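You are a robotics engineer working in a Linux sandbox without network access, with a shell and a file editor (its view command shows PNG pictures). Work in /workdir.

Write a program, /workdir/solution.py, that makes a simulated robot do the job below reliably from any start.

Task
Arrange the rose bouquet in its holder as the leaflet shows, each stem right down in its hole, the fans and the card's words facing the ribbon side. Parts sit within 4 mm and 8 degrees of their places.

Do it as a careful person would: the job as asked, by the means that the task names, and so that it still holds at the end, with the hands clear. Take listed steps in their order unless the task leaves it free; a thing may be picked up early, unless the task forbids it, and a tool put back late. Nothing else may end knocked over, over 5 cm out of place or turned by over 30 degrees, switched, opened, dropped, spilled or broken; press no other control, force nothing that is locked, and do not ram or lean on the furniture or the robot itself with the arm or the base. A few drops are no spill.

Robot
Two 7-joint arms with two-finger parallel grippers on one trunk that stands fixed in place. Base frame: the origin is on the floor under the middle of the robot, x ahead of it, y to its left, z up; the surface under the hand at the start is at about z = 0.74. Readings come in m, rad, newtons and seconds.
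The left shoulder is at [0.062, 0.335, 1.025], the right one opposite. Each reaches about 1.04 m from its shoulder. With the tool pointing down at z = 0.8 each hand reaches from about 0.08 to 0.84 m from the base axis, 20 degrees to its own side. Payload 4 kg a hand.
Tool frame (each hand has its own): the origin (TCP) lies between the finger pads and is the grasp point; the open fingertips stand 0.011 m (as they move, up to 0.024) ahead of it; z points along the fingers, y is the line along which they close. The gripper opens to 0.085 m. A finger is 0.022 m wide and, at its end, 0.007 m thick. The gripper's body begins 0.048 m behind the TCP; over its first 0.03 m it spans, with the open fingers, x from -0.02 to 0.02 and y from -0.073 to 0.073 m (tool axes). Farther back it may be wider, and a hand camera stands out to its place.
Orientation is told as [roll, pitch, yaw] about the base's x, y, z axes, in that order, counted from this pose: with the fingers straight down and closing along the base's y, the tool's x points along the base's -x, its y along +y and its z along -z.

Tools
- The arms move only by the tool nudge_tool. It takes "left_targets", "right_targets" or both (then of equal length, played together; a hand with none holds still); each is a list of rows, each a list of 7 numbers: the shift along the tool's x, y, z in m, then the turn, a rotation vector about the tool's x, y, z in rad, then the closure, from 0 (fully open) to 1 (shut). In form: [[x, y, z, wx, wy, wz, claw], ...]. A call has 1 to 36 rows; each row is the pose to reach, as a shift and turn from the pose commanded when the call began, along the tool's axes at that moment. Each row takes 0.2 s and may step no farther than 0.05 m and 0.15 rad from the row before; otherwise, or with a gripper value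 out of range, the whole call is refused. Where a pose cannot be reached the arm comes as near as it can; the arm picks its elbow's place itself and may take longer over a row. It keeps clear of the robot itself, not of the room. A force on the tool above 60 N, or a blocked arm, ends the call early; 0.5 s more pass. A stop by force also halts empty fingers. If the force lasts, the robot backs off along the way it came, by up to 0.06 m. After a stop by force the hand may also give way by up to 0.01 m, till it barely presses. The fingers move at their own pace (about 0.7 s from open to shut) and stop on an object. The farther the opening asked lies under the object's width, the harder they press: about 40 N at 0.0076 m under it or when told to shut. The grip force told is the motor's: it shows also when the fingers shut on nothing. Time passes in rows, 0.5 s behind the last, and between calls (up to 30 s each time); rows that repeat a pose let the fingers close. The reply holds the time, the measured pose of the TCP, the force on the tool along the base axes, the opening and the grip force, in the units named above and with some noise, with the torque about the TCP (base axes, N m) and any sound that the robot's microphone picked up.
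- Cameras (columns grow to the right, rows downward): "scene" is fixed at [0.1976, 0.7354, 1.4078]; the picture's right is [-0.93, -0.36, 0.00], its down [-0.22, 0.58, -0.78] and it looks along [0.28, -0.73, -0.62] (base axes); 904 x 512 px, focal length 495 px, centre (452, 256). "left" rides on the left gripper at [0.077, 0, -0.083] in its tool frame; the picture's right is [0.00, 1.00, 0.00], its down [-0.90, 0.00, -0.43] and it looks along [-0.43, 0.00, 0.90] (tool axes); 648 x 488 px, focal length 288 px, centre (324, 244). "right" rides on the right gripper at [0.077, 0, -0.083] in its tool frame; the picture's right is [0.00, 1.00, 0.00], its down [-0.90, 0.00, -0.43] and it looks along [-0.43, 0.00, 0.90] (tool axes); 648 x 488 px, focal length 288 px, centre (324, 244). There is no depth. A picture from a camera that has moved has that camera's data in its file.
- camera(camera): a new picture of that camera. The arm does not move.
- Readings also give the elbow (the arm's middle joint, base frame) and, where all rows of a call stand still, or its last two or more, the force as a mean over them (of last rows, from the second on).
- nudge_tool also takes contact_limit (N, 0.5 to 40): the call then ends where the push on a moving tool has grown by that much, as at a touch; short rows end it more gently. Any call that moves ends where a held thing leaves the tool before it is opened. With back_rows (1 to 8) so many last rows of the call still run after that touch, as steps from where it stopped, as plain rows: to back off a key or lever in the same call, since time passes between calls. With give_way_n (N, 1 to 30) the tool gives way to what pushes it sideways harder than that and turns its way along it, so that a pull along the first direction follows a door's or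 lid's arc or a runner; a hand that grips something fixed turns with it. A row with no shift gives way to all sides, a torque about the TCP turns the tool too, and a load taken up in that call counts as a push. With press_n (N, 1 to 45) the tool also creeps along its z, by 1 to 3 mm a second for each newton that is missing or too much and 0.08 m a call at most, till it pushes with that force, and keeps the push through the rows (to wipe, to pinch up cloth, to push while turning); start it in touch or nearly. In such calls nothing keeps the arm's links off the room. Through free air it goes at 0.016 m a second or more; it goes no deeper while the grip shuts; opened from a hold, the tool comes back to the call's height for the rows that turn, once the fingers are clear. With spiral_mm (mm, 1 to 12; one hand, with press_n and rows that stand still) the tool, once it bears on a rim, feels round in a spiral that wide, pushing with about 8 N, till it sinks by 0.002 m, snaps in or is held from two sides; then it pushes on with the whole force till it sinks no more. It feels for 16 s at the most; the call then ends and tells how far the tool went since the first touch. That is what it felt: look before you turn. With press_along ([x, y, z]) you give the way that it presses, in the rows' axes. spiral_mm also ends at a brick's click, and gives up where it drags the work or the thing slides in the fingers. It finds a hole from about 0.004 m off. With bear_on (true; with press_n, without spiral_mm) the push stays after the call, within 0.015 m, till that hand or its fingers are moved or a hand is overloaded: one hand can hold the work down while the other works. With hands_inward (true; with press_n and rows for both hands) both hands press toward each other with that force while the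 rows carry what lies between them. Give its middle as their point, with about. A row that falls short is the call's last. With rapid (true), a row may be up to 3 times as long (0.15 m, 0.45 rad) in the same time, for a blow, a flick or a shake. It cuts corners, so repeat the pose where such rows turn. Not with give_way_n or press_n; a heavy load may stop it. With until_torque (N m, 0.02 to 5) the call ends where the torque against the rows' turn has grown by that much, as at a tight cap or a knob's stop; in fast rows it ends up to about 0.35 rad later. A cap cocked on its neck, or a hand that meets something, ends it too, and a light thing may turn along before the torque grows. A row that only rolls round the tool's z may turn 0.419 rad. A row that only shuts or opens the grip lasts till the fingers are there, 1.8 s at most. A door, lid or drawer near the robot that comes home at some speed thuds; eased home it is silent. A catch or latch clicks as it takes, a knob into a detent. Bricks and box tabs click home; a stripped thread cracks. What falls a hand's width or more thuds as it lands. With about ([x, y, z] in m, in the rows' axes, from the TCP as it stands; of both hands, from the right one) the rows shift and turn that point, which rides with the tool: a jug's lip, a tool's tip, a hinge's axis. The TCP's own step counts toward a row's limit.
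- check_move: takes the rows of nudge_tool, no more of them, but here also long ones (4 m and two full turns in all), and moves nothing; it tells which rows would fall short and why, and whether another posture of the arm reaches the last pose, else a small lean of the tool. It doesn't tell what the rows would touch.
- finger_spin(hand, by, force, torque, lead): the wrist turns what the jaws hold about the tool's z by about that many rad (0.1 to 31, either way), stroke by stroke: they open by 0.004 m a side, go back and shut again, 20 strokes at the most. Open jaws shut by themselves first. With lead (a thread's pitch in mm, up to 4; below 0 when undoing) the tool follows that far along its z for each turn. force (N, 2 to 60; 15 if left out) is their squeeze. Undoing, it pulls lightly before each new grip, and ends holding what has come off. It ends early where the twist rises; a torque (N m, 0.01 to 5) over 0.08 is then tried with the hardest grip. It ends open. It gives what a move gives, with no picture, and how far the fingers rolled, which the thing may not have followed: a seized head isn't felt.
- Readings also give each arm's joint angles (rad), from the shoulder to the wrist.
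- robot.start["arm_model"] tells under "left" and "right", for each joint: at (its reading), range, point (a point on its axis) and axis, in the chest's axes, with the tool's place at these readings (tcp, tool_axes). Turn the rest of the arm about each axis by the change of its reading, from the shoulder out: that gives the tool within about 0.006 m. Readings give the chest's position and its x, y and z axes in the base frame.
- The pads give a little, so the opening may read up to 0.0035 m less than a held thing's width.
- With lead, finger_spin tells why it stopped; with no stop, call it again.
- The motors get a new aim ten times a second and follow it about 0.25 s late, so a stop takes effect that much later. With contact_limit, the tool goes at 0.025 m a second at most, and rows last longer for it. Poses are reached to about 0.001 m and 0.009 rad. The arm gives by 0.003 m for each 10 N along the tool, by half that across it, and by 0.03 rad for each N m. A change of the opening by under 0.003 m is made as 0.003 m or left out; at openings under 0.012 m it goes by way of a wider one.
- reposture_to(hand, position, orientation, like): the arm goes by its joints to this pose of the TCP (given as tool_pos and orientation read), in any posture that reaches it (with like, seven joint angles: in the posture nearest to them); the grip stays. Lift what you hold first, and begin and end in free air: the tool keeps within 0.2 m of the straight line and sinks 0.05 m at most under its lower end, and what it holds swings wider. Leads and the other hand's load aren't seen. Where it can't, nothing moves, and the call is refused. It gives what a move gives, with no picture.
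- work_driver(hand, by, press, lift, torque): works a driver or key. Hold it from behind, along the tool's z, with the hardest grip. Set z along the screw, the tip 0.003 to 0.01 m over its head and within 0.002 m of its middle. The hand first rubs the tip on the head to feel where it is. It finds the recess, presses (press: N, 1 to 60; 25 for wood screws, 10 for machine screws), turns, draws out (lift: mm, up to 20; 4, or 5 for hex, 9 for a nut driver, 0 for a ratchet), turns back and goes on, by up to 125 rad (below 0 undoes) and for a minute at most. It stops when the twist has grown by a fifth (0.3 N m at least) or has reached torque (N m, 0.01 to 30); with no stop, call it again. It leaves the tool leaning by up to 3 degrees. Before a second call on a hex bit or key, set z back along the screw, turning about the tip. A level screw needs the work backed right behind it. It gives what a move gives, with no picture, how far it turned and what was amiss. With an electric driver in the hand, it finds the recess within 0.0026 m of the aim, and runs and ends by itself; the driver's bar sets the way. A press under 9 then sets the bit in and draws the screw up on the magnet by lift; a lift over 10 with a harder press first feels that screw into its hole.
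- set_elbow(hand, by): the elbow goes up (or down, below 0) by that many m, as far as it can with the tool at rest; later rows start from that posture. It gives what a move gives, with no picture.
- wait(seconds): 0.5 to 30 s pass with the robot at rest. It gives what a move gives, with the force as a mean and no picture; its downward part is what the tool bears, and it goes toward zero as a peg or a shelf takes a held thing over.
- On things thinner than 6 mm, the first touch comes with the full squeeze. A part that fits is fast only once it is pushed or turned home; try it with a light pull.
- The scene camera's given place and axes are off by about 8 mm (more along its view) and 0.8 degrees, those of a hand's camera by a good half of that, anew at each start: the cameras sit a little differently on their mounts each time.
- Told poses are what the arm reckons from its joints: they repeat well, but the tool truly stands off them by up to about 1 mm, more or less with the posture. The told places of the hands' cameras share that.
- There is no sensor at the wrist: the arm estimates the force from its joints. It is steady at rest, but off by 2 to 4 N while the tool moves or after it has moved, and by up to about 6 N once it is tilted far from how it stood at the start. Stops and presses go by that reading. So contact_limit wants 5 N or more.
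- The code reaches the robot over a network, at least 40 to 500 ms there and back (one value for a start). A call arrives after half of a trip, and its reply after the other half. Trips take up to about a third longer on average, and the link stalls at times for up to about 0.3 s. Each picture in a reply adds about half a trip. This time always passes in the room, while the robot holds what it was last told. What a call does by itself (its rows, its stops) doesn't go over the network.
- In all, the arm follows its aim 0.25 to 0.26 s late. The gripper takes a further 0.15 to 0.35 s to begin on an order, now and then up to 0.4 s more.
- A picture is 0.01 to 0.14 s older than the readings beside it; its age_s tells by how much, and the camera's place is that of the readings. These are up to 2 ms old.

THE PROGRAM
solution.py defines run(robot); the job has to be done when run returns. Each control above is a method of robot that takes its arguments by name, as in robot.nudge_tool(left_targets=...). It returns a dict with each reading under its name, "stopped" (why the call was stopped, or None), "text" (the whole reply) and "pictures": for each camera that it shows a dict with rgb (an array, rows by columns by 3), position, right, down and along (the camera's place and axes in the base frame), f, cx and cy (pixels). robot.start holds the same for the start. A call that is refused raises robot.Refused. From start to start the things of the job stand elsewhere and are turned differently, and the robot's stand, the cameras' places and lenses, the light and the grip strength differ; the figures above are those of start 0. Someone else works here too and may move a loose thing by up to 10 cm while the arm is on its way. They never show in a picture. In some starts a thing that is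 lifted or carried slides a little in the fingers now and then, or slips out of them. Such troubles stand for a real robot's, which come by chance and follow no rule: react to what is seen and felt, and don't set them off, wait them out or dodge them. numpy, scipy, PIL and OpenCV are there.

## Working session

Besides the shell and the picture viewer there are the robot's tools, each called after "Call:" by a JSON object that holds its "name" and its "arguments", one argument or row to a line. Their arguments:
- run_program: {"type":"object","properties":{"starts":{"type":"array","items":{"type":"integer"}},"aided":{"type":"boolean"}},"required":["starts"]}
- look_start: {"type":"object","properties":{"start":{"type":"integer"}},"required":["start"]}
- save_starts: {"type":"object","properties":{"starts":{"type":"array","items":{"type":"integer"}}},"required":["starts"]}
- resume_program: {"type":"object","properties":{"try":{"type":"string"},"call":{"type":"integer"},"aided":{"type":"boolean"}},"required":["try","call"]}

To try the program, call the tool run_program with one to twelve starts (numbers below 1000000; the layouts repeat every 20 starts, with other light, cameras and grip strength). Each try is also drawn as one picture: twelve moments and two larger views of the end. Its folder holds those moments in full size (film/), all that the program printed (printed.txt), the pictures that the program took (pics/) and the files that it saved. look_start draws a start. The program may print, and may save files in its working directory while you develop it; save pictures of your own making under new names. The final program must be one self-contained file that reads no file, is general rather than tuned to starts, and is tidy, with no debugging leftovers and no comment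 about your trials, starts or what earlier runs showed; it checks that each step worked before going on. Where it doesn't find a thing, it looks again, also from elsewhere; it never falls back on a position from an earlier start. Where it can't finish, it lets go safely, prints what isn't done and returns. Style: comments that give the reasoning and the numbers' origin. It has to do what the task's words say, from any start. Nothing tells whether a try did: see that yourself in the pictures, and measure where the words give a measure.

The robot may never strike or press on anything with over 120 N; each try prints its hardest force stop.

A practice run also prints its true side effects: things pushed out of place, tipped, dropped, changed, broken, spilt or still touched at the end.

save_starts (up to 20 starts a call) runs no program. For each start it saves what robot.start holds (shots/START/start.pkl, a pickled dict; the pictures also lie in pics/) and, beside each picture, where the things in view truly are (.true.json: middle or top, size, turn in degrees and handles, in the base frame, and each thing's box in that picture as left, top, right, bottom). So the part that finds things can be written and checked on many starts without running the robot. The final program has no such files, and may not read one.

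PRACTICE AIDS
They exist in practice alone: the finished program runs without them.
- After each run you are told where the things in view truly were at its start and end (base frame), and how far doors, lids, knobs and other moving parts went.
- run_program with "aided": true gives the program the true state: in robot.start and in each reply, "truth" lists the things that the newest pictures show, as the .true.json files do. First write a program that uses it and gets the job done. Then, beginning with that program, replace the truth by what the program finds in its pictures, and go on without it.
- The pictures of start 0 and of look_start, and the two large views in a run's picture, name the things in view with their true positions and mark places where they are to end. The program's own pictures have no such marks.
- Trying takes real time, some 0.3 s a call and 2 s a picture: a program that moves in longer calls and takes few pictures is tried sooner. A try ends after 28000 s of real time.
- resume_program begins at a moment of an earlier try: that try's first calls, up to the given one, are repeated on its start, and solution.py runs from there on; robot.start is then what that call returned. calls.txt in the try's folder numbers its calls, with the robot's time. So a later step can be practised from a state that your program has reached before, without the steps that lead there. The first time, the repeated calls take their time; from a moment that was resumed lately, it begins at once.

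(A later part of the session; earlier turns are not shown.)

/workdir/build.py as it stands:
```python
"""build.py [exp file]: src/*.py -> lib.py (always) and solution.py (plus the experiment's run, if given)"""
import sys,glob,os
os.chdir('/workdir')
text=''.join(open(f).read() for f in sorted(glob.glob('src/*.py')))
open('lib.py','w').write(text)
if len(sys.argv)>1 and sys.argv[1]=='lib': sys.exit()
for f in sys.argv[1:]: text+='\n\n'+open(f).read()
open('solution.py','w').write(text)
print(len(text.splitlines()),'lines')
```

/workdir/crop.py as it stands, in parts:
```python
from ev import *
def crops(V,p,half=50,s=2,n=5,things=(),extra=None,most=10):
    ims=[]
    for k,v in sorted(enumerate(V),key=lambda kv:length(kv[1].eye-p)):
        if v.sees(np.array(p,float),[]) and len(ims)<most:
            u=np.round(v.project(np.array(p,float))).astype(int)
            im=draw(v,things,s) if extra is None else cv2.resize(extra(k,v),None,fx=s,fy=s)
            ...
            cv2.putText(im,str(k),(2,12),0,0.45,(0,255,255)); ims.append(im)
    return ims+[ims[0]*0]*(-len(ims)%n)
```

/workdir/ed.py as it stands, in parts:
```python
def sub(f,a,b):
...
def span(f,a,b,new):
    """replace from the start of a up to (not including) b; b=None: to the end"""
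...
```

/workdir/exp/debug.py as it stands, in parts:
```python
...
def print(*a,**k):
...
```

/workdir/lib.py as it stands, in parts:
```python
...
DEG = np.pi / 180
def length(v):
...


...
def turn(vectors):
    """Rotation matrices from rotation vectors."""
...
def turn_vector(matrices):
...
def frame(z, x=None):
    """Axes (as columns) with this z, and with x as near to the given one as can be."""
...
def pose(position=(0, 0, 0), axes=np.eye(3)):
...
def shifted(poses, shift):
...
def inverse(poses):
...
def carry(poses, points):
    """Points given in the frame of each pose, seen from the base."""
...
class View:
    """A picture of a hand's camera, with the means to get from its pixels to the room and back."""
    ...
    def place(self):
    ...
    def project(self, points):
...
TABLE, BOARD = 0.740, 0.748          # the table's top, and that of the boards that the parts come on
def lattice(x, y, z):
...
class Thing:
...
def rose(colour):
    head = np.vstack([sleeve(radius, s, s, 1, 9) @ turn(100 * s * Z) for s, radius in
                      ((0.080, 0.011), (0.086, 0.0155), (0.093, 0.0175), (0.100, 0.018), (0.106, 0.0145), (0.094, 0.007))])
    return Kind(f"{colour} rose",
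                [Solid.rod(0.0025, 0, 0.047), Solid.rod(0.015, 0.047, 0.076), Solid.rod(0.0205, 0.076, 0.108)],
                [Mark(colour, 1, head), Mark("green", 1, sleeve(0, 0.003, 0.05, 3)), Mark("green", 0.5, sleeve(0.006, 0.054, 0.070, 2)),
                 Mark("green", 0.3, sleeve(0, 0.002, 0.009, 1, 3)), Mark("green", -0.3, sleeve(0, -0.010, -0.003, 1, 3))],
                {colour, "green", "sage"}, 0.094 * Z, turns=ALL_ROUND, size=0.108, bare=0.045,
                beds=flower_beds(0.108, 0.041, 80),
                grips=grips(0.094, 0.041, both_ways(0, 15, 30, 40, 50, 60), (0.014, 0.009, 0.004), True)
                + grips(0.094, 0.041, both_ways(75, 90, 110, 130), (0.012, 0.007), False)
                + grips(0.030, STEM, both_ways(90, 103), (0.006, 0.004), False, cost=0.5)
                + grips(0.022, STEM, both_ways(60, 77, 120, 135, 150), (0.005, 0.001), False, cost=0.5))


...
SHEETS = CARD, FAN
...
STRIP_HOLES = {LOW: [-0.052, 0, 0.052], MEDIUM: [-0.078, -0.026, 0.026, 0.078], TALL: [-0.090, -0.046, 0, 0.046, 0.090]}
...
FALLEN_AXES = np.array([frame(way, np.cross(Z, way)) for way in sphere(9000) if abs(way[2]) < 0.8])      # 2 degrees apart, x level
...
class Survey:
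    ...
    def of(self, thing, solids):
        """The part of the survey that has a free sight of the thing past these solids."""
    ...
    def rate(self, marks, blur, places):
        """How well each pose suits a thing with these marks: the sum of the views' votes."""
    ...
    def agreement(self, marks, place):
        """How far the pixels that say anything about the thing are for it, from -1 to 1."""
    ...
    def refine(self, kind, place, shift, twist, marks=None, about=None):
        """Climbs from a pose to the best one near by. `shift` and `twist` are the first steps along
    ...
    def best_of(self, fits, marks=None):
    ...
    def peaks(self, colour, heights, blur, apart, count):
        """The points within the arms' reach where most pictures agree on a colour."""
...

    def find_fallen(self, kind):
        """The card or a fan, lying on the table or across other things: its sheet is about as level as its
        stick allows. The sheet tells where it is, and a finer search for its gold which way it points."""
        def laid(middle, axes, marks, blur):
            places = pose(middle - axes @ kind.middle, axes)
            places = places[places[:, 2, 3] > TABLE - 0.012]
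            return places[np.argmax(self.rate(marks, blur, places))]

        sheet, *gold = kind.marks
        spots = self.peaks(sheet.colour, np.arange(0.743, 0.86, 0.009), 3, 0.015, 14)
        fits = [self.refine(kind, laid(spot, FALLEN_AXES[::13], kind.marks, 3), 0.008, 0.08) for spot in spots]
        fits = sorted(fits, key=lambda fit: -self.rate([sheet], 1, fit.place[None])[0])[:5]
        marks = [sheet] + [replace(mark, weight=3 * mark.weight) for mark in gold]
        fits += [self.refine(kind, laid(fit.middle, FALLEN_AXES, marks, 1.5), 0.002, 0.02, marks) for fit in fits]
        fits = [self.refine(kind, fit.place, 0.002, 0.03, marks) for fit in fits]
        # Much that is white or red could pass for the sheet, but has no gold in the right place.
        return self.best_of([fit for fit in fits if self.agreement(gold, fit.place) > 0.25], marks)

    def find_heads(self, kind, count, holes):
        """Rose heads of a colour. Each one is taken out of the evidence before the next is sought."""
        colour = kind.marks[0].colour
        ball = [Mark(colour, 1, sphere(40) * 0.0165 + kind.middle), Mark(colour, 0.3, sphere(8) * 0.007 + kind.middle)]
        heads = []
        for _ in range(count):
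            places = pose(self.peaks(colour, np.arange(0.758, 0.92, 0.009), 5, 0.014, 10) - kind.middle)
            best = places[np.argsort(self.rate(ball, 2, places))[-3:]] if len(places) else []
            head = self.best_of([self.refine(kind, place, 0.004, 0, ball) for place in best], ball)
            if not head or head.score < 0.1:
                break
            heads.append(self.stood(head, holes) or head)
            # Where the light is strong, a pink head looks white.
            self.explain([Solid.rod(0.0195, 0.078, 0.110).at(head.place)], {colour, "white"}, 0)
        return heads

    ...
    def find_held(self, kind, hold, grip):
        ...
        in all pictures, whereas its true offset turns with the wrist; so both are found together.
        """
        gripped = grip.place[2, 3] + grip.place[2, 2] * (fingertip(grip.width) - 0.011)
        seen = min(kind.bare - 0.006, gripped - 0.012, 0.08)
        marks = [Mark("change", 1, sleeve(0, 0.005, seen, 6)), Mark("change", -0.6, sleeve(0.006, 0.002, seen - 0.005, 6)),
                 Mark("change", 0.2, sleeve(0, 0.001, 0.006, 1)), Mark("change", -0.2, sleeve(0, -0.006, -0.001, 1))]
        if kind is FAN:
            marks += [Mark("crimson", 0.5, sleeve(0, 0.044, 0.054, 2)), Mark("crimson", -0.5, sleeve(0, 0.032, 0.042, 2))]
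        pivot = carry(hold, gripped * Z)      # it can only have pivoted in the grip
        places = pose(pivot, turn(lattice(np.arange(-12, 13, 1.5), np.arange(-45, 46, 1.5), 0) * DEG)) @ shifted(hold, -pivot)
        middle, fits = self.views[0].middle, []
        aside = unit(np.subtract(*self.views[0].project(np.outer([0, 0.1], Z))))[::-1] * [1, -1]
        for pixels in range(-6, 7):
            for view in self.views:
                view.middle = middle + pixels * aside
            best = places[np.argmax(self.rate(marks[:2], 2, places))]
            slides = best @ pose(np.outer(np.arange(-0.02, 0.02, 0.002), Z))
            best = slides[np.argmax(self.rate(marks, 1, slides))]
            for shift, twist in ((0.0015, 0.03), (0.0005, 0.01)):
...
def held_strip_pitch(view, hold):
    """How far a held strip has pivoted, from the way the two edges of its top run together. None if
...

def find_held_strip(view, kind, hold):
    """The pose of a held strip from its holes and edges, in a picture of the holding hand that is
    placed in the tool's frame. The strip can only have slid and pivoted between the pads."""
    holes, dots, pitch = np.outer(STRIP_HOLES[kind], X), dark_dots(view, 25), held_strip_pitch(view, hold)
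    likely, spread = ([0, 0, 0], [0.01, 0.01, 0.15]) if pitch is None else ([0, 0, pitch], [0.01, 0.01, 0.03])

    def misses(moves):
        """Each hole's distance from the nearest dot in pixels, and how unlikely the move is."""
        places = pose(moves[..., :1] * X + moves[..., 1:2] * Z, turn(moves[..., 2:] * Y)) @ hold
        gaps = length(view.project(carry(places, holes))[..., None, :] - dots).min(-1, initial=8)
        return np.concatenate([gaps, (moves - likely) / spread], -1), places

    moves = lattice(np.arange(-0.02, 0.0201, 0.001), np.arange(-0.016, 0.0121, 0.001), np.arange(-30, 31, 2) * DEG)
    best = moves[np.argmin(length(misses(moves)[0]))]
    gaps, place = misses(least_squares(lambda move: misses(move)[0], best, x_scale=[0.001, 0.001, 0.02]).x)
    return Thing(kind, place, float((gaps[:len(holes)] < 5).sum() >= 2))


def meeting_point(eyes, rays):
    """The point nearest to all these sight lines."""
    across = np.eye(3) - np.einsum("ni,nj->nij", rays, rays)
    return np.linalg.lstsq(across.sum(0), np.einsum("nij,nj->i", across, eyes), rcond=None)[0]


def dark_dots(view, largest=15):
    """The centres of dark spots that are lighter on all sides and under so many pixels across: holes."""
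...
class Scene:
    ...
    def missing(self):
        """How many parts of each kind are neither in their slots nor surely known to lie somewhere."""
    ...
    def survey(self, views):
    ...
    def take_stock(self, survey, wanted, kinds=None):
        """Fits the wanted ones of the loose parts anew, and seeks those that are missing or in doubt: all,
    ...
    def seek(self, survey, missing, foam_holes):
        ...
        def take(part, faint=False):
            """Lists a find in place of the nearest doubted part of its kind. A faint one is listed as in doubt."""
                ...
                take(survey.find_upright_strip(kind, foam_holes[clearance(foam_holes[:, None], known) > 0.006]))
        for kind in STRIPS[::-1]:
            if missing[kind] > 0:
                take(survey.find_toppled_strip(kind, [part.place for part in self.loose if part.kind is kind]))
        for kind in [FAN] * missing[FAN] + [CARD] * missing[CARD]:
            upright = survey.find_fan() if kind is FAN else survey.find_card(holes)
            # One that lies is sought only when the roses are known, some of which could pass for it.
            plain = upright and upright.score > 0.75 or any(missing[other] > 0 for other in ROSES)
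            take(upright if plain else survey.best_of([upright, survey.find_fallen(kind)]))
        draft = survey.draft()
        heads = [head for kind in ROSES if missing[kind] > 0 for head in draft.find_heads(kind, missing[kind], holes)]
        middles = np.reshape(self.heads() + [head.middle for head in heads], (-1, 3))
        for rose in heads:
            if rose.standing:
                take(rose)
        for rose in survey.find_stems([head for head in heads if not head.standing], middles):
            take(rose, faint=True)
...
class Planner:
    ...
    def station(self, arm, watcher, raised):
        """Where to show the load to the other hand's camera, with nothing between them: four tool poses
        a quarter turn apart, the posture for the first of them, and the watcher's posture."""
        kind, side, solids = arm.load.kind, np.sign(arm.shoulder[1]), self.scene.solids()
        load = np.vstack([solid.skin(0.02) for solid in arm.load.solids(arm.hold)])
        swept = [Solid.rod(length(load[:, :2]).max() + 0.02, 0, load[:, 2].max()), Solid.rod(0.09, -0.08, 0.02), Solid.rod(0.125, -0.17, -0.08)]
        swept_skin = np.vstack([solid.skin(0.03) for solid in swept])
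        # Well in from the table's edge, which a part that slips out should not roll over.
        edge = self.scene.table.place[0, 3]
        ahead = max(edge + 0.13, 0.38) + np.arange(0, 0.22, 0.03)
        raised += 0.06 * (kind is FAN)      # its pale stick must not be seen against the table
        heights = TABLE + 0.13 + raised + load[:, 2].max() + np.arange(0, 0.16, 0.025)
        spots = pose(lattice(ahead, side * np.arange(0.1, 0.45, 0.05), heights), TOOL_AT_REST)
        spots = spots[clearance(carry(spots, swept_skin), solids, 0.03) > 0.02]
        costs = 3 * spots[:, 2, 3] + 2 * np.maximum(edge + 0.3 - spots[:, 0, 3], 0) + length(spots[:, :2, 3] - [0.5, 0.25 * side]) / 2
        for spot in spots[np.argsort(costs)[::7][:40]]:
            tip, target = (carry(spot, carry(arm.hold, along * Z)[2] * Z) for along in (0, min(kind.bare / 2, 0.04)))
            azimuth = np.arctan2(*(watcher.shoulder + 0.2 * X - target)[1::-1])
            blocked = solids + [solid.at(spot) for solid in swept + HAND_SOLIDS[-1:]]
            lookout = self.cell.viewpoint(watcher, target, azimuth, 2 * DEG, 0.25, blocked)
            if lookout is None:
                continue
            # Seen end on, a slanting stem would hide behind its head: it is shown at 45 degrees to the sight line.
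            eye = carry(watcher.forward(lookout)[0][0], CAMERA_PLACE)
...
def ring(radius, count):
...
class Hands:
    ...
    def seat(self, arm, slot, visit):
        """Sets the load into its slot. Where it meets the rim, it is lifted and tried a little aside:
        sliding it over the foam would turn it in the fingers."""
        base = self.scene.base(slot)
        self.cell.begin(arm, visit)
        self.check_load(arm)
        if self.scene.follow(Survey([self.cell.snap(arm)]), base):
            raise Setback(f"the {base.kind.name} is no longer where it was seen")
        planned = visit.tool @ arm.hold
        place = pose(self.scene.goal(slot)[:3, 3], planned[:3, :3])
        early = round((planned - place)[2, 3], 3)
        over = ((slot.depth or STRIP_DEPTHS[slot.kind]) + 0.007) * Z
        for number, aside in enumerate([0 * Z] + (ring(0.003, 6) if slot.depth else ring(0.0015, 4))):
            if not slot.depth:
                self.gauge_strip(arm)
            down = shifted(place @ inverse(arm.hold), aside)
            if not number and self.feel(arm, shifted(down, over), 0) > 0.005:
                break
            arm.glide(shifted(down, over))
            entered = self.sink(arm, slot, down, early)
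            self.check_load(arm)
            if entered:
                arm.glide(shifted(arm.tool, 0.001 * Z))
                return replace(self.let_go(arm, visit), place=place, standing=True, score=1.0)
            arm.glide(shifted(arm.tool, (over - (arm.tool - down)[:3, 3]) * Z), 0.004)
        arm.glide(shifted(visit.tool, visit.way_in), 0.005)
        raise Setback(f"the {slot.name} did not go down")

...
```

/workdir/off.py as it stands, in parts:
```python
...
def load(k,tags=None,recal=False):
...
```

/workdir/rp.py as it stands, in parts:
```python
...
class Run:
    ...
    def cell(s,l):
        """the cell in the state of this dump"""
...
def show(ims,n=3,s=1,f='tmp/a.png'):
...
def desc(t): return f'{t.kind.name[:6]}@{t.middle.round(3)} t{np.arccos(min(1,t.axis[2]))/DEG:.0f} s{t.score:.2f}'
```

```bash
cd /workdir && cat > tmp/s2.py <<'EOF'
import sys,pickle; sys.path.insert(0,'/workdir')
from crop import *
D=pickle.load(open('tmp/strips.pkl','rb'))
class A: pass
def view(d):
    a=A(); a.mount=d['mount']; a.cast=np.zeros(2,np.float32)
    v=View.__new__(View); v.rgb=d['rgb']; v.arm=a; v.told=d['told']; v.focal=d['focal']; v.middle=d['middle']; v.robot_parts=[]; return v
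def base(d):
    kind=KINDS[d['kind']]
    gs=[g for g in kind.grips if g.final and round(np.arctan2(-g.place[0,2],-g.place[2,2])/DEG)==d['slant']]
    c=carry(inverse(d['tool']),np.array(d['truth']['centre']))
    g=min(gs,key=lambda g:length(carry(inverse(g.place),-kind.size/2*Z)-c))
    return kind,g,c
if __name__=='__main__':
  for d in D:
    kind,g,c=base(d); v=view(d); hold=inverse(g.place)
    f=find_held_strip(v,kind,hold); p=held_strip_pitch(v,hold)
    e=(carry(f.place,-kind.size/2*Z)-c)@hold[:3,:3]*1e3; e0=(carry(hold,-kind.size/2*Z)-c)@hold[:3,:3]*1e3
    pit=turn_vector((f.place@inverse(hold))[:3,:3])[1]/DEG
    print(d['name'][-3:],d['call'],d['kind'][:3],d['slant'],d['n'],'err',e.round(1),'nogauge',e0.round(1),'pitch %.1f'%pit,'edge',p and round(p/DEG,1),'tilt est %.1f'%(np.arccos((d['tool']@f.place)[2,2])/DEG),d['truth']['tilt'])
EOF
python3 tmp/s2.py | awk '$5>=1' | cut -c1-130 | tail -75
```

```text
120 197 tal 0 1 err [-0.4  0.   0.3] nogauge [-0.6  0.  -0.8] pitch 0.3 edge None tilt est 0.8 1
122 106 low 0 1 err [ 0.5 -0.6 -0.3] nogauge [ 1.  -0.6  0.4] pitch -0.1 edge -0.2 tilt est 0.7 1
122 152 med 0 1 err [ 0.3 -0.2 -1. ] nogauge [ 0.1 -0.2  1.5] pitch -0.3 edge -0.1 tilt est 0.3 1
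122 200 tal 0 1 err [0.8 0.2 0. ] nogauge [0.4 0.2 0.9] pitch 0.1 edge 0.9 tilt est 0.1 0
110 108 low 0 1 err [ 1.  -0.5 -3.3] nogauge [ 0.1 -0.5 -2. ] pitch -1.3 edge -0.2 tilt est 0.8 1
110 154 med 0 1 err [ 0.1 -1.4 -1.3] nogauge [ 0.5 -1.4 -0.1] pitch -0.2 edge -0.3 tilt est 0.1 1
110 202 tal 0 1 err [ 1.5 -1.3 -1.1] nogauge [ 0.4 -1.3  0. ] pitch -0.4 edge -0.6 tilt est 0.5 1
111 107 low -15 1 err [-3.2  0.2  1.9] nogauge [-0.3  0.2  0.1] pitch 1.4 edge -0.0 tilt est 2.8 2
111 114 low -15 2 err [ 0.3 -0.2  0.4] nogauge [-1.3 -0.2  0.6] pitch -8.9 edge -9.0 tilt est 10.2 10
111 161 med 0 1 err [-1.1 -0.2  2. ] nogauge [ 1.6 -0.2  0.9] pitch 1.0 edge 0.3 tilt est 1.1 1
111 168 med 0 2 err [ 1.   0.1 -0.3] nogauge [-3.3  0.1 -0.9] pitch -13.4 edge -12.4 tilt est 14.4 14
111 211 tal 0 1 err [ 1.1 -0.4 -0.6] nogauge [ 1.1 -0.4 -0.6] pitch -0.0 edge 0.1 tilt est 1.7 2
112 220 low 0 1 err [ 0.1  0.6 -1.5] nogauge [0.1 0.6 0.7] pitch -0.6 edge -0.9 tilt est 1.0 1
112 273 med 0 1 err [-0.  -0.2 -1.1] nogauge [ 0.2 -0.2 -1.3] pitch -0.5 edge -0.7 tilt est 0.4 0
112 350 tal 0 1 err [-0.4  1.3 -0.8] nogauge [ 0.9  1.3 -0.5] pitch -0.4 edge -0.6 tilt est 0.2 1
113 106 low 0 1 err [ 0.2  1.  -1.8] nogauge [-0.2  1.  -0.8] pitch -0.7 edge -0.3 tilt est 0.8 1
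113 150 med 0 1 err [ 0.1 -0.3 -1.5] nogauge [-0.1 -0.3 -0.3] pitch -0.5 edge -0.4 tilt est 0.5 0
113 194 tal 0 1 err [-0.6 -0.3 -0.6] nogauge [-0.6 -0.3  0.7] pitch -0.3 edge -0.2 tilt est 0.2 0
114 109 low -15 1 err [ 2.6  0.1 -2.9] nogauge [-0.5  0.1 -0.1] pitch -1.1 edge -0.3 tilt est 1.2 1
114 115 low -15 2 err [ 1.8  0.4 -2.3] nogauge [ 0.2  0.4 -0.2] pitch -0.2 edge -0.2 tilt est 0.6 1
114 119 low -15 3 err [ 1.5 -0.5 -1.9] nogauge [ 0.  -0.5  0.1] pitch 0.5 edge 0.6 tilt est 0.8 1
114 169 med 0 1 err [ 0.4  0.1 -0.8] nogauge [ 0.   0.1 -1.1] pitch 0.2 edge -0.2 tilt est 0.2 0
114 253 tal 0 1 err [ 0.2  0.4 -1. ] nogauge [-0.1  0.4  1. ] pitch 0.1 edge -0.2 tilt est 0.2 0
115 111 low 0 1 err [ 0.8  0.2 -1.7] nogauge [-0.   0.2 -0.5] pitch -1.4 edge -0.9 tilt est 2.2 1
115 167 med 0 1 err [-0.5 -0.2 -0.3] nogauge [ 0.4 -0.2  2.6] pitch -0.4 edge -0.7 tilt est 0.3 0
115 217 tal 0 1 err [ 0.5  0.2 -0.7] nogauge [-0.5  0.2 -1.3] pitch -0.7 edge -0.8 tilt est 0.7 0
116 116 low 0 1 err [-0.2  0.8 -1.4] nogauge [-0.   0.8 -0.9] pitch -0.2 edge -0.2 tilt est 0.5 1
116 168 med 0 1 err [ 0.3  1.  -1.6] nogauge [0.1 1.  0.4] pitch 0.1 edge 0.0 tilt est 0.2 0
116 218 tal -15 1 err [ 0.4 -0.8 -1.8] nogauge [-1.3 -0.8  0. ] pitch -0.1 edge -0.7 tilt est 0.2 1
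117 122 low 0 1 err [-0.7 -0.  -0.5] nogauge [ 0.5 -0.   0.8] pitch 0.3 edge 0.6 tilt est 0.5 1
117 175 med 0 1 err [-0.6 -0.2 -1.1] nogauge [ 1.1 -0.2 -0.4] pitch 0.1 edge -0.1 tilt est 0.3 0
117 227 tal 0 1 err [-0.5  0.4 -0.4] nogauge [-1.4  0.4 -0.7] pitch -0.4 edge -0.6 tilt est 0.3 0
118 117 low -15 1 err [-3.9  0.4  0.5] nogauge [0.1 0.4 0.1] pitch 1.2 edge -0.1 tilt est 0.6 1
118 123 low -15 2 err [-2.7 -0.1  0.2] nogauge [-1.7 -0.1 -1.5] pitch -5.8 edge -6.6 tilt est 6.9 8
118 172 med 0 1 err [ 0.2  0.5 -1.6] nogauge [1.  0.5 2.7] pitch 0.3 edge 0.3 tilt est 0.2 0
118 223 tal 0 1 err [-1.6  0.5 -0.6] nogauge [ 0.   0.5 -0.7] pitch 0.8 edge 0.4 tilt est 0.8 1
119 122 low 0 1 err [-0.1  0.7 -0.2] nogauge [-0.1  0.7 -0.2] pitch 0.0 edge -0.0 tilt est 0.3 1
119 199 med 0 1 err [-0.2 -0.2 -0.7] nogauge [-0.6 -0.2  1.4] pitch 0.0 edge 0.3 tilt est 0.3 0
119 251 tal 0 1 err [ 1.2  0.2 -1.3] nogauge [ 0.1  0.2 -1. ] pitch 0.0 edge -0.3 tilt est 0.5 0
121 117 low 0 1 err [ 1.  -0.6 -0.2] nogauge [-0.6 -0.6 -0. ] pitch -0.1 edge -0.2 tilt est 0.4 0
121 181 med 0 1 err [ 1.3  0.4 -0.3] nogauge [ 0.1  0.4 -0.5] pitch 0.0 edge 0.1 tilt est 0.3 0
121 237 tal 0 1 err [ 1.8 -0.6 -0.9] nogauge [ 0.6 -0.6  1.4] pitch 0.1 edge 0.4 tilt est 0.3 1
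123 125 low 0 1 err [ 0.2 -0.  -1.3] nogauge [-1.6 -0.   1.5] pitch -0.8 edge -0.8 tilt est 0.8 0
123 175 med 0 1 err [ 0.6  0.1 -1.7] nogauge [-0.4  0.1 -0.4] pitch -0.2 edge None tilt est 0.1 1
123 225 tal 0 1 err [-0.7  0.8 -0.7] nogauge [-0.7  0.8 -1.1] pitch 0.5 edge 0.8 tilt est 0.4 1
124 117 low 0 1 err [ 0.7  1.9 -1.7] nogauge [-0.2  1.9  2.3] pitch -0.3 edge 0.2 tilt est 0.3 0
124 168 med 0 1 err [ 0.6  1.  -0.9] nogauge [-0.7  1.   0.7] pitch -0.7 edge -0.2 tilt est 0.4 0
124 222 tal 0 1 err [ 0.1  1.  -0.9] nogauge [-1.7  1.  -1.2] pitch -0.6 edge -0.4 tilt est 0.6 1
125 121 low -15 1 err [-0.  -0.3  0.4] nogauge [-0.  -0.3  0.4] pitch 0.0 edge -0.4 tilt est 0.9 1
125 174 med 0 1 err [ 0.6 -0.1 -0.6] nogauge [-0.4 -0.1  0.9] pitch -0.4 edge -0.3 tilt est 0.3 0
125 230 tal 0 1 err [ 1.9  0.3 -1.3] nogauge [ 0.7  0.3 -1.4] pitch -0.6 edge -0.5 tilt est 0.2 0
126 117 low 0 1 err [-0.7  0.7  0.2] nogauge [-0.6  0.7  0.9] pitch -0.4 edge 0.4 tilt est 0.8 0
126 171 med 0 1 err [-0.   0.1  0.4] nogauge [-1.2  0.1  0.4] pitch -0.7 edge -0.4 tilt est 0.6 0
126 224 tal 0 1 err [-0.   0.6 -0. ] nogauge [ 0.2  0.6 -1.4] pitch -0.4 edge 0.1 tilt est 0.4 0
127 121 low -15 1 err [ 2.5  0.2 -2.6] nogauge [-0.7  0.2  0.5] pitch -1.5 edge -0.7 tilt est 0.4 1
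127 127 low -15 2 err [ 7.2 -0.4 -6.3] nogauge [ 1.2 -0.4 -0.5] pitch 6.3 edge 8.6 tilt est 7.7 10
127 131 low -15 3 err [ 9.6 -0.  -8.6] nogauge [ 3.  -0.  -1.3] pitch 15.2 edge 16.9 tilt est 8.8 11
127 135 low -15 4 err [11.2  0.  -9.4] nogauge [ 3.1  0.  -1.3] pitch 17.7 edge 19.4 tilt est 2.4 4
127 206 low 0 1 err [ 1.7  0.3 -2.3] nogauge [-0.3  0.3  0.9] pitch -1.2 edge 0.2 tilt est 1.1 0
127 212 low 0 2 err [ 3.2 -0.5 -5. ] nogauge [ 1.  -0.5  0.2] pitch 6.8 edge 7.0 tilt est 8.0 10
127 216 low 0 3 err [ 4.4  0.1 -6.7] nogauge [ 1.9  0.1 -0.2] pitch 14.7 edge 17.1 tilt est 8.0 10
127 220 low 0 4 err [ 6.9 -0.6 -9.1] nogauge [ 2.7 -0.6 -0.4] pitch 22.5 edge 24.8 tilt est 8.1 10
127 224 low 0 5 err [ 5.7  0.2 -7.4] nogauge [ 3.7  0.2 -0.8] pitch 25.6 edge 26.9 tilt est 3.0 4
127 279 low 0 1 err [ 0.7 -0.1 -3. ] nogauge [-1.2 -0.1  0.5] pitch -1.3 edge 0.1 tilt est 0.7 0
127 330 med 0 1 err [ 0.   0.3 -1.7] nogauge [-0.2  0.3  0.6] pitch -0.6 edge -0.5 tilt est 0.2 1
127 380 tal 0 1 err [ 3.7  0.4 -2.7] nogauge [-1.   0.4  1.1] pitch -1.6 edge -1.2 tilt est 2.9 1
127 386 tal 0 2 err [ 1.9 -0.6 -2.2] nogauge [-1.  -0.6  1.2] pitch -0.6 edge 0.7 tilt est 1.0 2
127 390 tal 0 3 err [ 1.2 -0.4 -1.8] nogauge [-1.2 -0.4  1.4] pitch -0.6 edge 0.2 tilt est 0.1 1
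127 394 tal 0 4 err [ 2.3  0.2 -2.1] nogauge [-1.   0.2  1.4] pitch -0.9 edge -0.2 tilt est 0.1 1
128 187 low 0 1 err [-1.6  0.9  0.4] nogauge [-1.4  0.9  4. ] pitch -0.4 edge -0.0 tilt est 0.1 0
128 238 med 0 1 err [-1.1  0.7 -0.3] nogauge [-1.2  0.7 -0.7] pitch -0.8 edge -0.7 tilt est 0.2 1
128 292 tal 0 1 err [-0.9  0.9  0.2] nogauge [-1.6  0.9 -1.4] pitch -0.9 edge -1.3 tilt est 0.5 0
129 114 low -15 1 err [-1.4 -1.4 -0.6] nogauge [ 0.2 -1.4  1.1] pitch 0.3 edge -0.2 tilt est 1.0 7
129 163 med 0 1 err [-0.3  0.8 -0.8] nogauge [0.8 0.8 0.4] pitch 0.1 edge -0.1 tilt est 0.5 1
129 221 tal 0 1 err [-0.1  0.5 -1.7] nogauge [ 1.2  0.5 -1.4] pitch -0.6 edge -0.7 tilt est 0.4 0
```

```bash
cd /workdir && cat > tmp/s3.py <<'EOF'
import sys; sys.path.insert(0,'/workdir'); sys.path.insert(0,'/workdir/tmp')
from s2 import *
C=[]
for d in D:
    kind,g,c=base(d); v=view(d); hold=inverse(g.place)
    C.append((d,kind,hold,c,v,dark_dots(v,25),held_strip_pitch(v,hold)))
def fit(kind,hold,v,dots,pitch,pz,sx,sz,sp):
    holes=np.outer(STRIP_HOLES[kind],X)
    likely,spread=([0,0,0],[sx,sz,0.15]) if pitch is None else ([0,0,pitch],[sx,sz,sp])
    def misses(moves):
        places=pose(moves[...,:1]*X+(moves[...,1:2]+pz)*Z,turn(moves[...,2:]*Y))@shifted(hold,-pz*Z)
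        gaps=length(v.project(carry(places,holes))[...,None,:]-dots).min(-1,initial=8)
        return np.concatenate([gaps,2*np.arcsinh((moves-likely)/spread/2)],-1),places
    moves=lattice(np.arange(-0.01,0.0101,0.001),np.arange(-0.016,0.0121,0.001),np.arange(-30,31,2)*DEG)
    best=moves[np.argmin(length(misses(moves)[0]))]
    x=least_squares(lambda m:misses(m)[0],best,x_scale=[0.001,0.001,0.02]).x
    gaps,place=misses(x); return place,gaps[:len(holes)],x
for P in eval(sys.argv[1]):
    E=[];T=[];G=[]
    for d,kind,hold,c,v,dots,pitch in C:
        place,gaps,x=fit(kind,hold,v,dots,pitch,*P)
        e=(carry(place,-kind.size/2*Z)-c)@hold[:3,:3]*1e3; E.append(e); G.append(np.sort(gaps)[1])
        T.append(np.arccos((d['tool']@place)[2,2])/DEG-d['truth']['tilt'])
    E=np.array(E);T=np.array(T); print(P,'x rms %.2f p95 %.1f max %.1f  z mean %.1f rms %.2f max %.1f tilt rms %.2f  gap2 max %.1f'%(np.sqrt((E[:,0]**2).mean()),np.percentile(abs(E[:,0]),95),abs(E[:,0]).max(),E[:,2].mean(),np.sqrt((E[:,2]**2).mean()),abs(E[:,2]).max(),np.sqrt(np.mean(np.clip(T,-4,4)**2)),max(G)),flush=True)
EOF
python3 tmp/s3.py "[(0,0.01,0.01,0.03),(0.0175,0.001,0.003,0.03),(0.0175,0.0005,0.002,0.02),(0.0175,0.0003,0.001,0.01),(0.012,0.0005,0.002,0.02),(0.022,0.0005,0.002,0.02)]"
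```

```text
(0, 0.01, 0.01, 0.03) x rms 1.95 p95 3.5 max 10.9  z mean -1.2 rms 2.12 max 9.6 tilt rms 0.85  gap2 max 3.3
(0.0175, 0.001, 0.003, 0.03) x rms 0.78 p95 1.7 max 2.1  z mean -0.8 rms 1.05 max 2.6 tilt rms 0.65  gap2 max 3.3
(0.0175, 0.0005, 0.002, 0.02) x rms 0.88 p95 1.9 max 2.3  z mean -0.7 rms 1.01 max 2.8 tilt rms 0.67  gap2 max 3.3
(0.0175, 0.0003, 0.001, 0.01) x rms 0.91 p95 1.9 max 2.3  z mean -0.6 rms 0.96 max 2.7 tilt rms 0.67  gap2 max 3.3
(0.012, 0.0005, 0.002, 0.02) x rms 1.06 p95 2.2 max 3.6  z mean -0.6 rms 1.06 max 3.1 tilt rms 0.68  gap2 max 3.3
(0.022, 0.0005, 0.002, 0.02) x rms 0.83 p95 1.9 max 2.3  z mean -0.7 rms 1.08 max 2.8 tilt rms 0.67  gap2 max 3.3
```

```bash
cd /workdir && rm -rf tmp/src_ctx10 && cp -r src tmp/src_ctx10 && python3 - <<'EOF'
from ed import *
span('e','def find_held_strip(','def meeting_point(','''def find_held_strip(view, kind, hold):
    """The pose of a held strip from its holes and edges, in a picture of the holding hand that is
    placed in the tool's frame. The strip pivots easily between the pads, and seldom slides: seen from
    one side, a slide toward the camera looks much like none."""
    holes, dots, pitch = np.outer(STRIP_HOLES[kind], X), dark_dots(view, 25), held_strip_pitch(view, hold)
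    likely, spread = [0, 0, pitch or 0], [0.001, 0.003, 0.15 if pitch is None else 0.03]
    pivot = 0.0175 * Z        # the middle of where the pads touch it

    def misses(moves):
        """Each hole's distance from the nearest dot in pixels, and how unlikely the move is."""
        places = pose(pivot + moves[..., :1] * X + moves[..., 1:2] * Z, turn(moves[..., 2:] * Y)) @ shifted(hold, -pivot)
        gaps = length(view.project(carry(places, holes))[..., None, :] - dots).min(-1, initial=8)
        return np.concatenate([gaps, 2 * np.arcsinh((moves - likely) / spread / 2)], -1), places

    moves = lattice(np.arange(-0.01, 0.0101, 0.001), np.arange(-0.016, 0.0121, 0.001), np.arange(-40, 41, 2) * DEG)
    best = moves[np.argmin(length(misses(moves)[0]))]
    gaps, place = misses(least_squares(lambda move: misses(move)[0], best, x_scale=[0.001, 0.001, 0.02]).x)
    return Thing(kind, place, float((gaps[:len(holes)] < 5).sum() >= 2))


''')
sub('i','ring(0.0015, 4)','ring(0.002, 4)')
sub('i','down = shifted(place @ inverse(arm.hold), aside)','down = place @ pose(aside) @ inverse(arm.hold)')
sub('e','''        pivot = carry(hold, gripped * Z)      # it can only have pivoted in the grip
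        places = pose(pivot, turn(lattice(np.arange(-12, 13, 1.5), np.arange(-45, 46, 1.5), 0) * DEG)) @ shifted(hold, -pivot)
''','''        pivot = carry(hold, gripped * Z)      # it can have pivoted in the grip, and a sheet can have slid far
        places = pose(pivot, turn(lattice(np.arange(-12, 13, 1.5), np.arange(-45, 46, 1.5), 0) * DEG)) @ shifted(hold, -pivot)
        places = np.vstack([places @ pose(-slide * Z) for slide in ((0, 0.015, 0.03) if kind in SHEETS else (0,))])
''')
sub('d','''{colour, "green", "sage"}, 0.094 * Z''','''{colour, "crimson", "green", "sage"}, 0.094 * Z''')
span('e','    def find_fallen(','    def find_heads(','''    def find_fallen(self, kind, roll):
        """The card or a fan, lying on the table or across other things, with its sheet rolled by about this
        angle from the level. The sheet tells where it is, and a finer search for its gold which way it points."""
        def laid(middle, axes, marks, blur):
            places = pose(middle - axes @ kind.middle, axes @ turn(roll * Z))
            places = places[places[:, 2, 3] > TABLE - 0.012]
            return places[np.argmax(self.rate(marks, blur, places))]

        sheet, *gold = kind.marks
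        spots = self.peaks(sheet.colour, np.arange(0.743, 0.86, 0.009), 3, 0.015, 14)
        fits = [self.refine(kind, laid(spot, FALLEN_AXES[::13], kind.marks, 3), 0.008, 0.08) for spot in spots]
        fits = sorted(fits, key=lambda fit: -self.rate([sheet], 1, fit.place[None])[0])[:5]
        marks = [sheet] + [replace(mark, weight=3 * mark.weight) for mark in gold]
        fits += [self.refine(kind, laid(fit.middle, FALLEN_AXES, marks, 1.5), 0.002, 0.02, marks) for fit in fits]
        fits = [self.refine(kind, fit.place, 0.002, 0.03, marks) for fit in fits]
        # Much that is white or red could pass for the sheet, but has no gold in the right place.
        return self.best_of([fit for fit in fits if self.agreement(gold, fit.place) > 0.25], marks)

''')
sub('f','''            take(upright if plain else survey.best_of([upright, survey.find_fallen(kind)]))''','''            take(upright if plain else survey.best_of([upright] + [survey.find_fallen(kind, roll) for roll in (0, np.pi / 2)]))''')
sub('h','''        # Well in from the table's edge, which a part that slips out should not roll over.
''','''        # A part that slips out should neither roll over the table's edge nor fall into the bouquet.
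''')
sub('h','''        costs = 3 * spots[:, 2, 3] + 2 * np.maximum(edge + 0.3 - spots[:, 0, 3], 0) + length(spots[:, :2, 3] - [0.5, 0.25 * side]) / 2
''','''        gaps = spots[:, 0, 3] - edge, length((spots[:, :3, 3] - self.scene.holder.middle)[:, :2])
        costs = 3 * spots[:, 2, 3] + 2 * np.maximum(0.3 - np.array(gaps), 0).sum(0) + length(spots[:, :2, 3] - [0.5, 0.25 * side]) / 2
''')
EOF
python3 build.py lib; cat > tmp/ff.py <<'EOF'
import sys; sys.path.insert(0,'/workdir')
from crop import *
import time
ims=[]
for name,call in eval(sys.argv[1]):
    r=Run(name); l=r.get('stock',call); c=r.cell(l); V=r.of(l); t0=time.time()
    sc=c.scene; sc.take_stock(sc.survey(V),[sc.loose[i] for i in l['wanted']])
    sh=[p for p in sc.loose if p.kind in SHEETS and (not p.standing or p.score<0.75)]
    print(name,call,[desc(p)+' roll %.0f st%d'%(np.arcsin(p.place[2,0])/DEG,p.standing) for p in sh],{k.name:v for k,v in sc.missing().items()},'%.0fs'%(time.time()-t0),[(t['name'],t['centre']) for t in r.truth if 'card' in t['name']][-1:],flush=True)
    for p in sh: ims+=crops(V,carry(p.place,0.09*Z),75,2,5,[p],most=5)
if ims: show(ims,5)
EOF
grep -n "take_stock pics.*,.*,.*,.*,.*,.*," runs/025_start124/trace.txt runs/024_start123/trace.txt | cut -c1-80; python3 tmp/ff.py "(('025_start124',1303),('025_start124',1416),('023_start113',1304),('023_start110',1215),('023_start115',1167))"
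```

```text
runs/025_start124/trace.txt:6:  72   75.2   > take_stock pics [7, 10, 13, 16, 22
runs/025_start124/trace.txt:633:1303 2206.5   > take_stock pics [1243, 1246, 124
runs/025_start124/trace.txt:673:1421 2343.7   > take_stock pics [1359, 1362, 136
runs/025_start124/trace.txt:761:1621 2615.3   > take_stock pics [1558, 1561, 156
runs/025_start124/trace.txt:766:1681 2676.1   > take_stock pics [1624, 1627, 163
runs/025_start124/trace.txt:849:1871 2942.3   > take_stock pics [1799, 1805, 180
runs/024_start123/trace.txt:10:  82   90.2   > take_stock pics [13, 22, 25, 28, 
runs/024_start123/trace.txt:565:1133 1953.1   > take_stock pics [1073, 1076, 107
runs/024_start123/trace.txt:664:1364 2307.1   > take_stock pics [1294, 1297, 130
runs/024_start123/trace.txt:770:1614 2700.3   > take_stock pics [1545, 1548, 155
runs/024_start123/trace.txt:776:1677 2769.5   > take_stock pics [1617, 1620, 162
runs/024_start123/trace.txt:783:1743 2846.0   > take_stock pics [1680, 1683, 168
runs/024_start123/trace.txt:824:1873 3053.3   > take_stock pics [1813, 1816, 181
runs/024_start123/trace.txt:833:1938 3137.6   > take_stock pics [1876, 1879, 188
runs/024_start123/trace.txt:844:2007 3222.8   > take_stock pics [1941, 1944, 194
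runs/024_start123/trace.txt:854:2073 3304.7   > take_stock pics [2010, 2013, 201
runs/024_start123/trace.txt:863:2145 3388.0   > take_stock pics [2076, 2079, 208
runs/024_start123/trace.txt:874:2211 3468.4   > take_stock pics [2148, 2151, 215
runs/024_start123/trace.txt:881:2277 3541.5   > take_stock pics [2214, 2217, 222
runs/024_start123/trace.txt:893:2346 3624.4   > take_stock pics [2280, 2286, 228
runs/024_start123/trace.txt:905:2415 3702.9   > take_stock pics [2349, 2352, 235
runs/024_start123/trace.txt:911:2480 3774.2   > take_stock pics [2418, 2421, 242
runs/024_start123/trace.txt:950:2597 3930.5   > take_stock pics [2537, 2540, 254
025_start124 1303 ['fan@[0.692 0.27  0.783] t71 s0.89 roll 71 st0'] {} 5s [('card pick', [0.4, -0.123, 0.874])]
025_start124 1416 ['fan@[0.692 0.27  0.783] t72 s0.92 roll 72 st0'] {} 6s [('card pick', [0.4, -0.123, 0.874])]
023_start113 1304 ['card@[ 0.427 -0.065  0.751] t86 s0.93 roll -11 st0'] {} 7s [('card pick', [0.434, -0.121, 0.748])]
023_start110 1215 ['fan@[0.421 0.173 0.751] t95 s0.89 roll 1 st0'] {} 6s [('card pick', [0.458, -0.002, 0.874])]
023_start115 1167 [] {'card': 1} 5s [('card pick', [0.058, -0.257, 0.003])]
```

View /workdir/tmp/a.png

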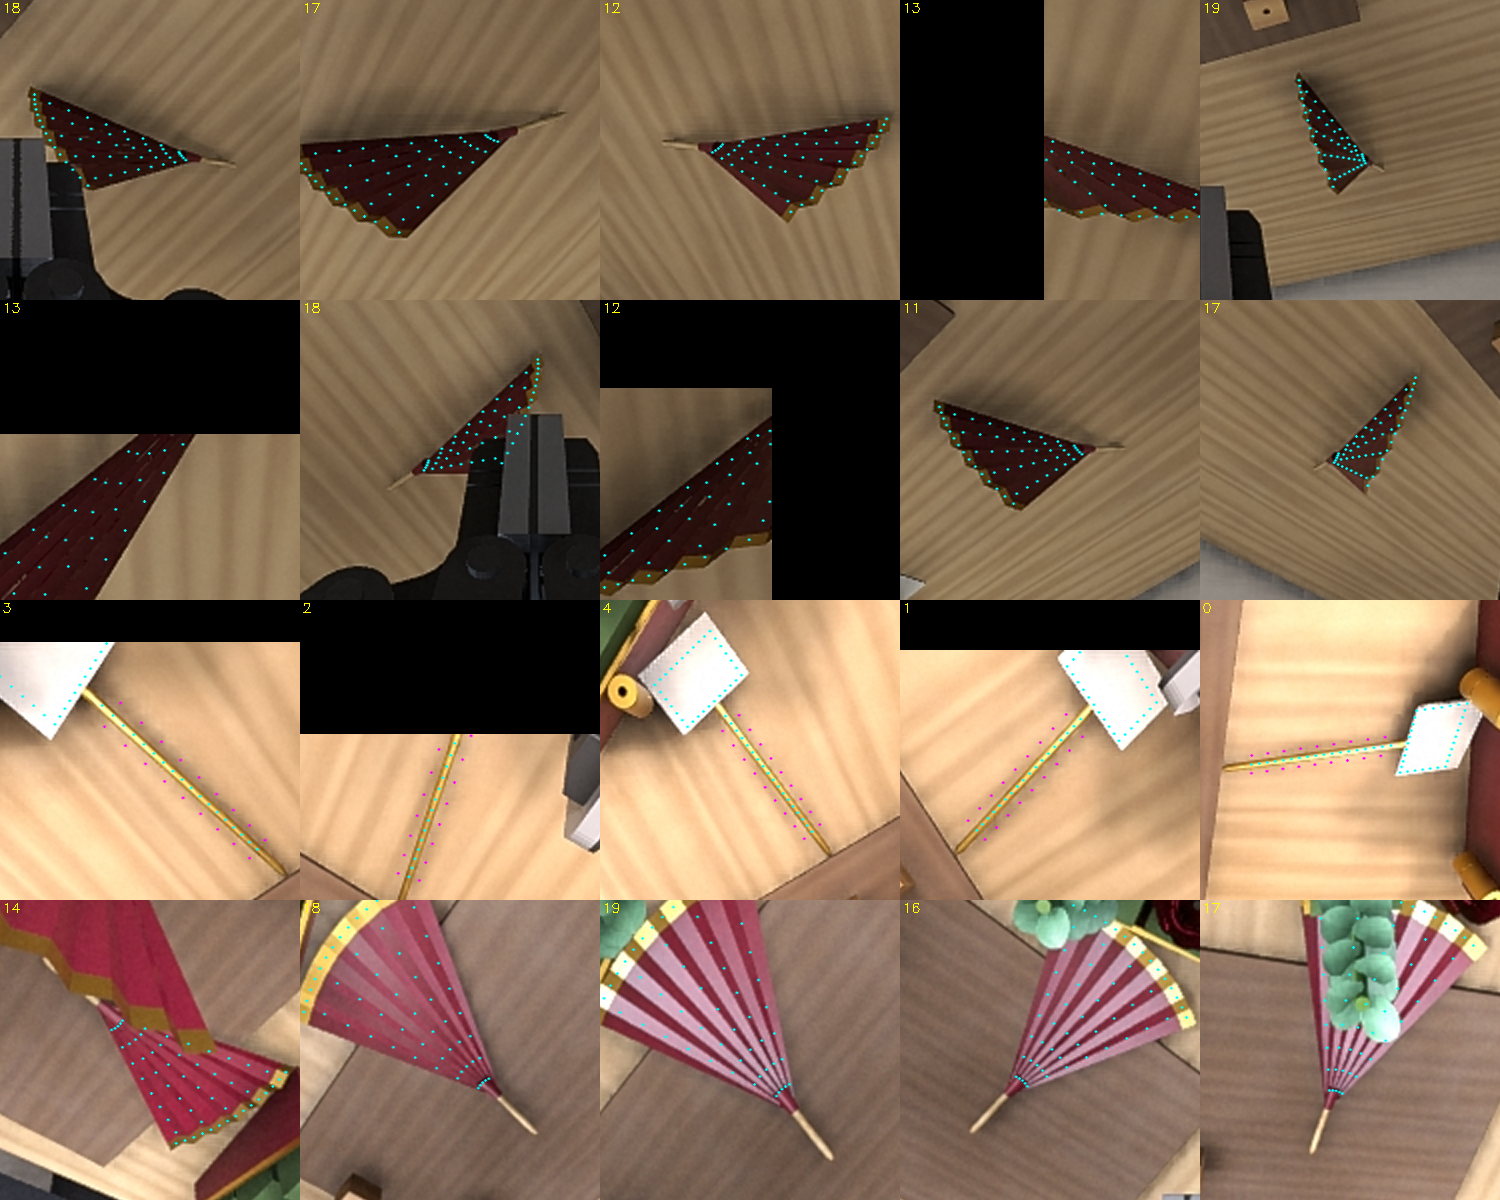

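```bash
cd /workdir && python3 tmp/ff.py "(('024_start123',1364),('024_start123',1677),('024_start123',1873),('024_start123',2346),('024_start123',2480),('025_start124',1871))" ; cat tmp/f1.py; python3 tmp/g1.py 025_start129 1465 1480 1516 1592
```

```text
024_start123 1364 ['card@[ 0.493 -0.326  0.772] t93 s0.97 roll -11 st0'] {} 6s [('card pick', [0.528, -0.277, 0.777])]
024_start123 1677 [] {'fan': 1} 4s [('card pick', [0.551, -0.043, 0.874])]
024_start123 1873 ['fan@[0.583 0.036 0.837] t50 s0.71 roll -5 st0'] {} 1s [('card pick', [0.551, -0.043, 0.874])]
024_start123 2346 ['fan@[0.544 0.027 0.862] t57 s-0.61 roll 11 st0'] {'fan': 1} 1s [('card pick', [0.551, -0.043, 0.874])]
024_start123 2480 ['fan@[0.546 0.024 0.845] t78 s0.57 roll 17 st0'] {'fan': 1} 2s [('card pick', [0.551, -0.043, 0.874])]
025_start124 1871 ['fan@[0.692 0.27  0.784] t72 s0.95 roll 72 st0'] {} 5s [('card pick', [0.4, -0.123, 0.874])]
import sys; sys.path.insert(0,'/workdir')
from crop import *
import time
r=Run('024_start119'); c=r.cell(r.get('choose',1322)); sc=c.scene; P=Planner(c); g=r.get('gauge',1354); arm=c.left
p=max(sc.loose,key=lambda p:p.middle[1]); sc.loose.remove(p); arm.load=p; arm.hold=g['found']; arm.grip=Grip(g['grip'],0.004,0,True)
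for s in sc.open_slots():
    for P.slack in SLACKS:
        v=P.seats(arm,s,[arm.grip],[arm.hold],HOVER).get(arm.grip); print(s.name,P.slack,v and (round(v.cost,1),v.way_in,arm.route(v.posture,sc.solids()) is not None))
arm.load=None
c=r.cell(r.get('choose',1587)); sc=c.scene; P=Planner(c); t0=time.time()
pl=P.choose(sc.loose,sc.next_slots()); print(pl and (pl.arm.side,pl.slot and pl.slot.name,pl.cost,pl.grip.place[:3,2].round(2)),time.time()-t0)
arm=pl.arm; arm.load,arm.grip,arm.hold=pl.part,pl.grip,inverse(pl.grip.place); sc.loose.remove(pl.part)
v,part=P.bed(arm,pl.part.middle); print(v.cost,desc(part),part.axis.round(2),time.time()-t0); arm.load=None; sc.loose.append(replace(part,laid=1))
pl=P.choose(sc.loose,sc.next_slots()); print(pl and (pl.arm.side,pl.slot and pl.slot.name,pl.cost,pl.grip.place[:3,2].round(2)),time.time()-t0)
1465 0.9258257746696472 [  2.2   0.2 -32.1] [-0.1  0.1] [0.     0.     0.1625] [329.4988 243.6223]
1480 0.9296889305114746 [  1.4   0.3 -32.7] [ 1.2 -0.5] [0.     0.     0.1625] [329.4985 243.636 ]
1516 0.9296168088912964 [  2.1   0.5 -32.3] [-0.6 -0.6] [0.     0.     0.1625] [329.4996 243.5659]
1592 0.9289826154708862 [  0.4   1.3 -33.1] [ 0.3 -1.4] [0.     0.     0.1625] [329.4996 243.5699]
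```

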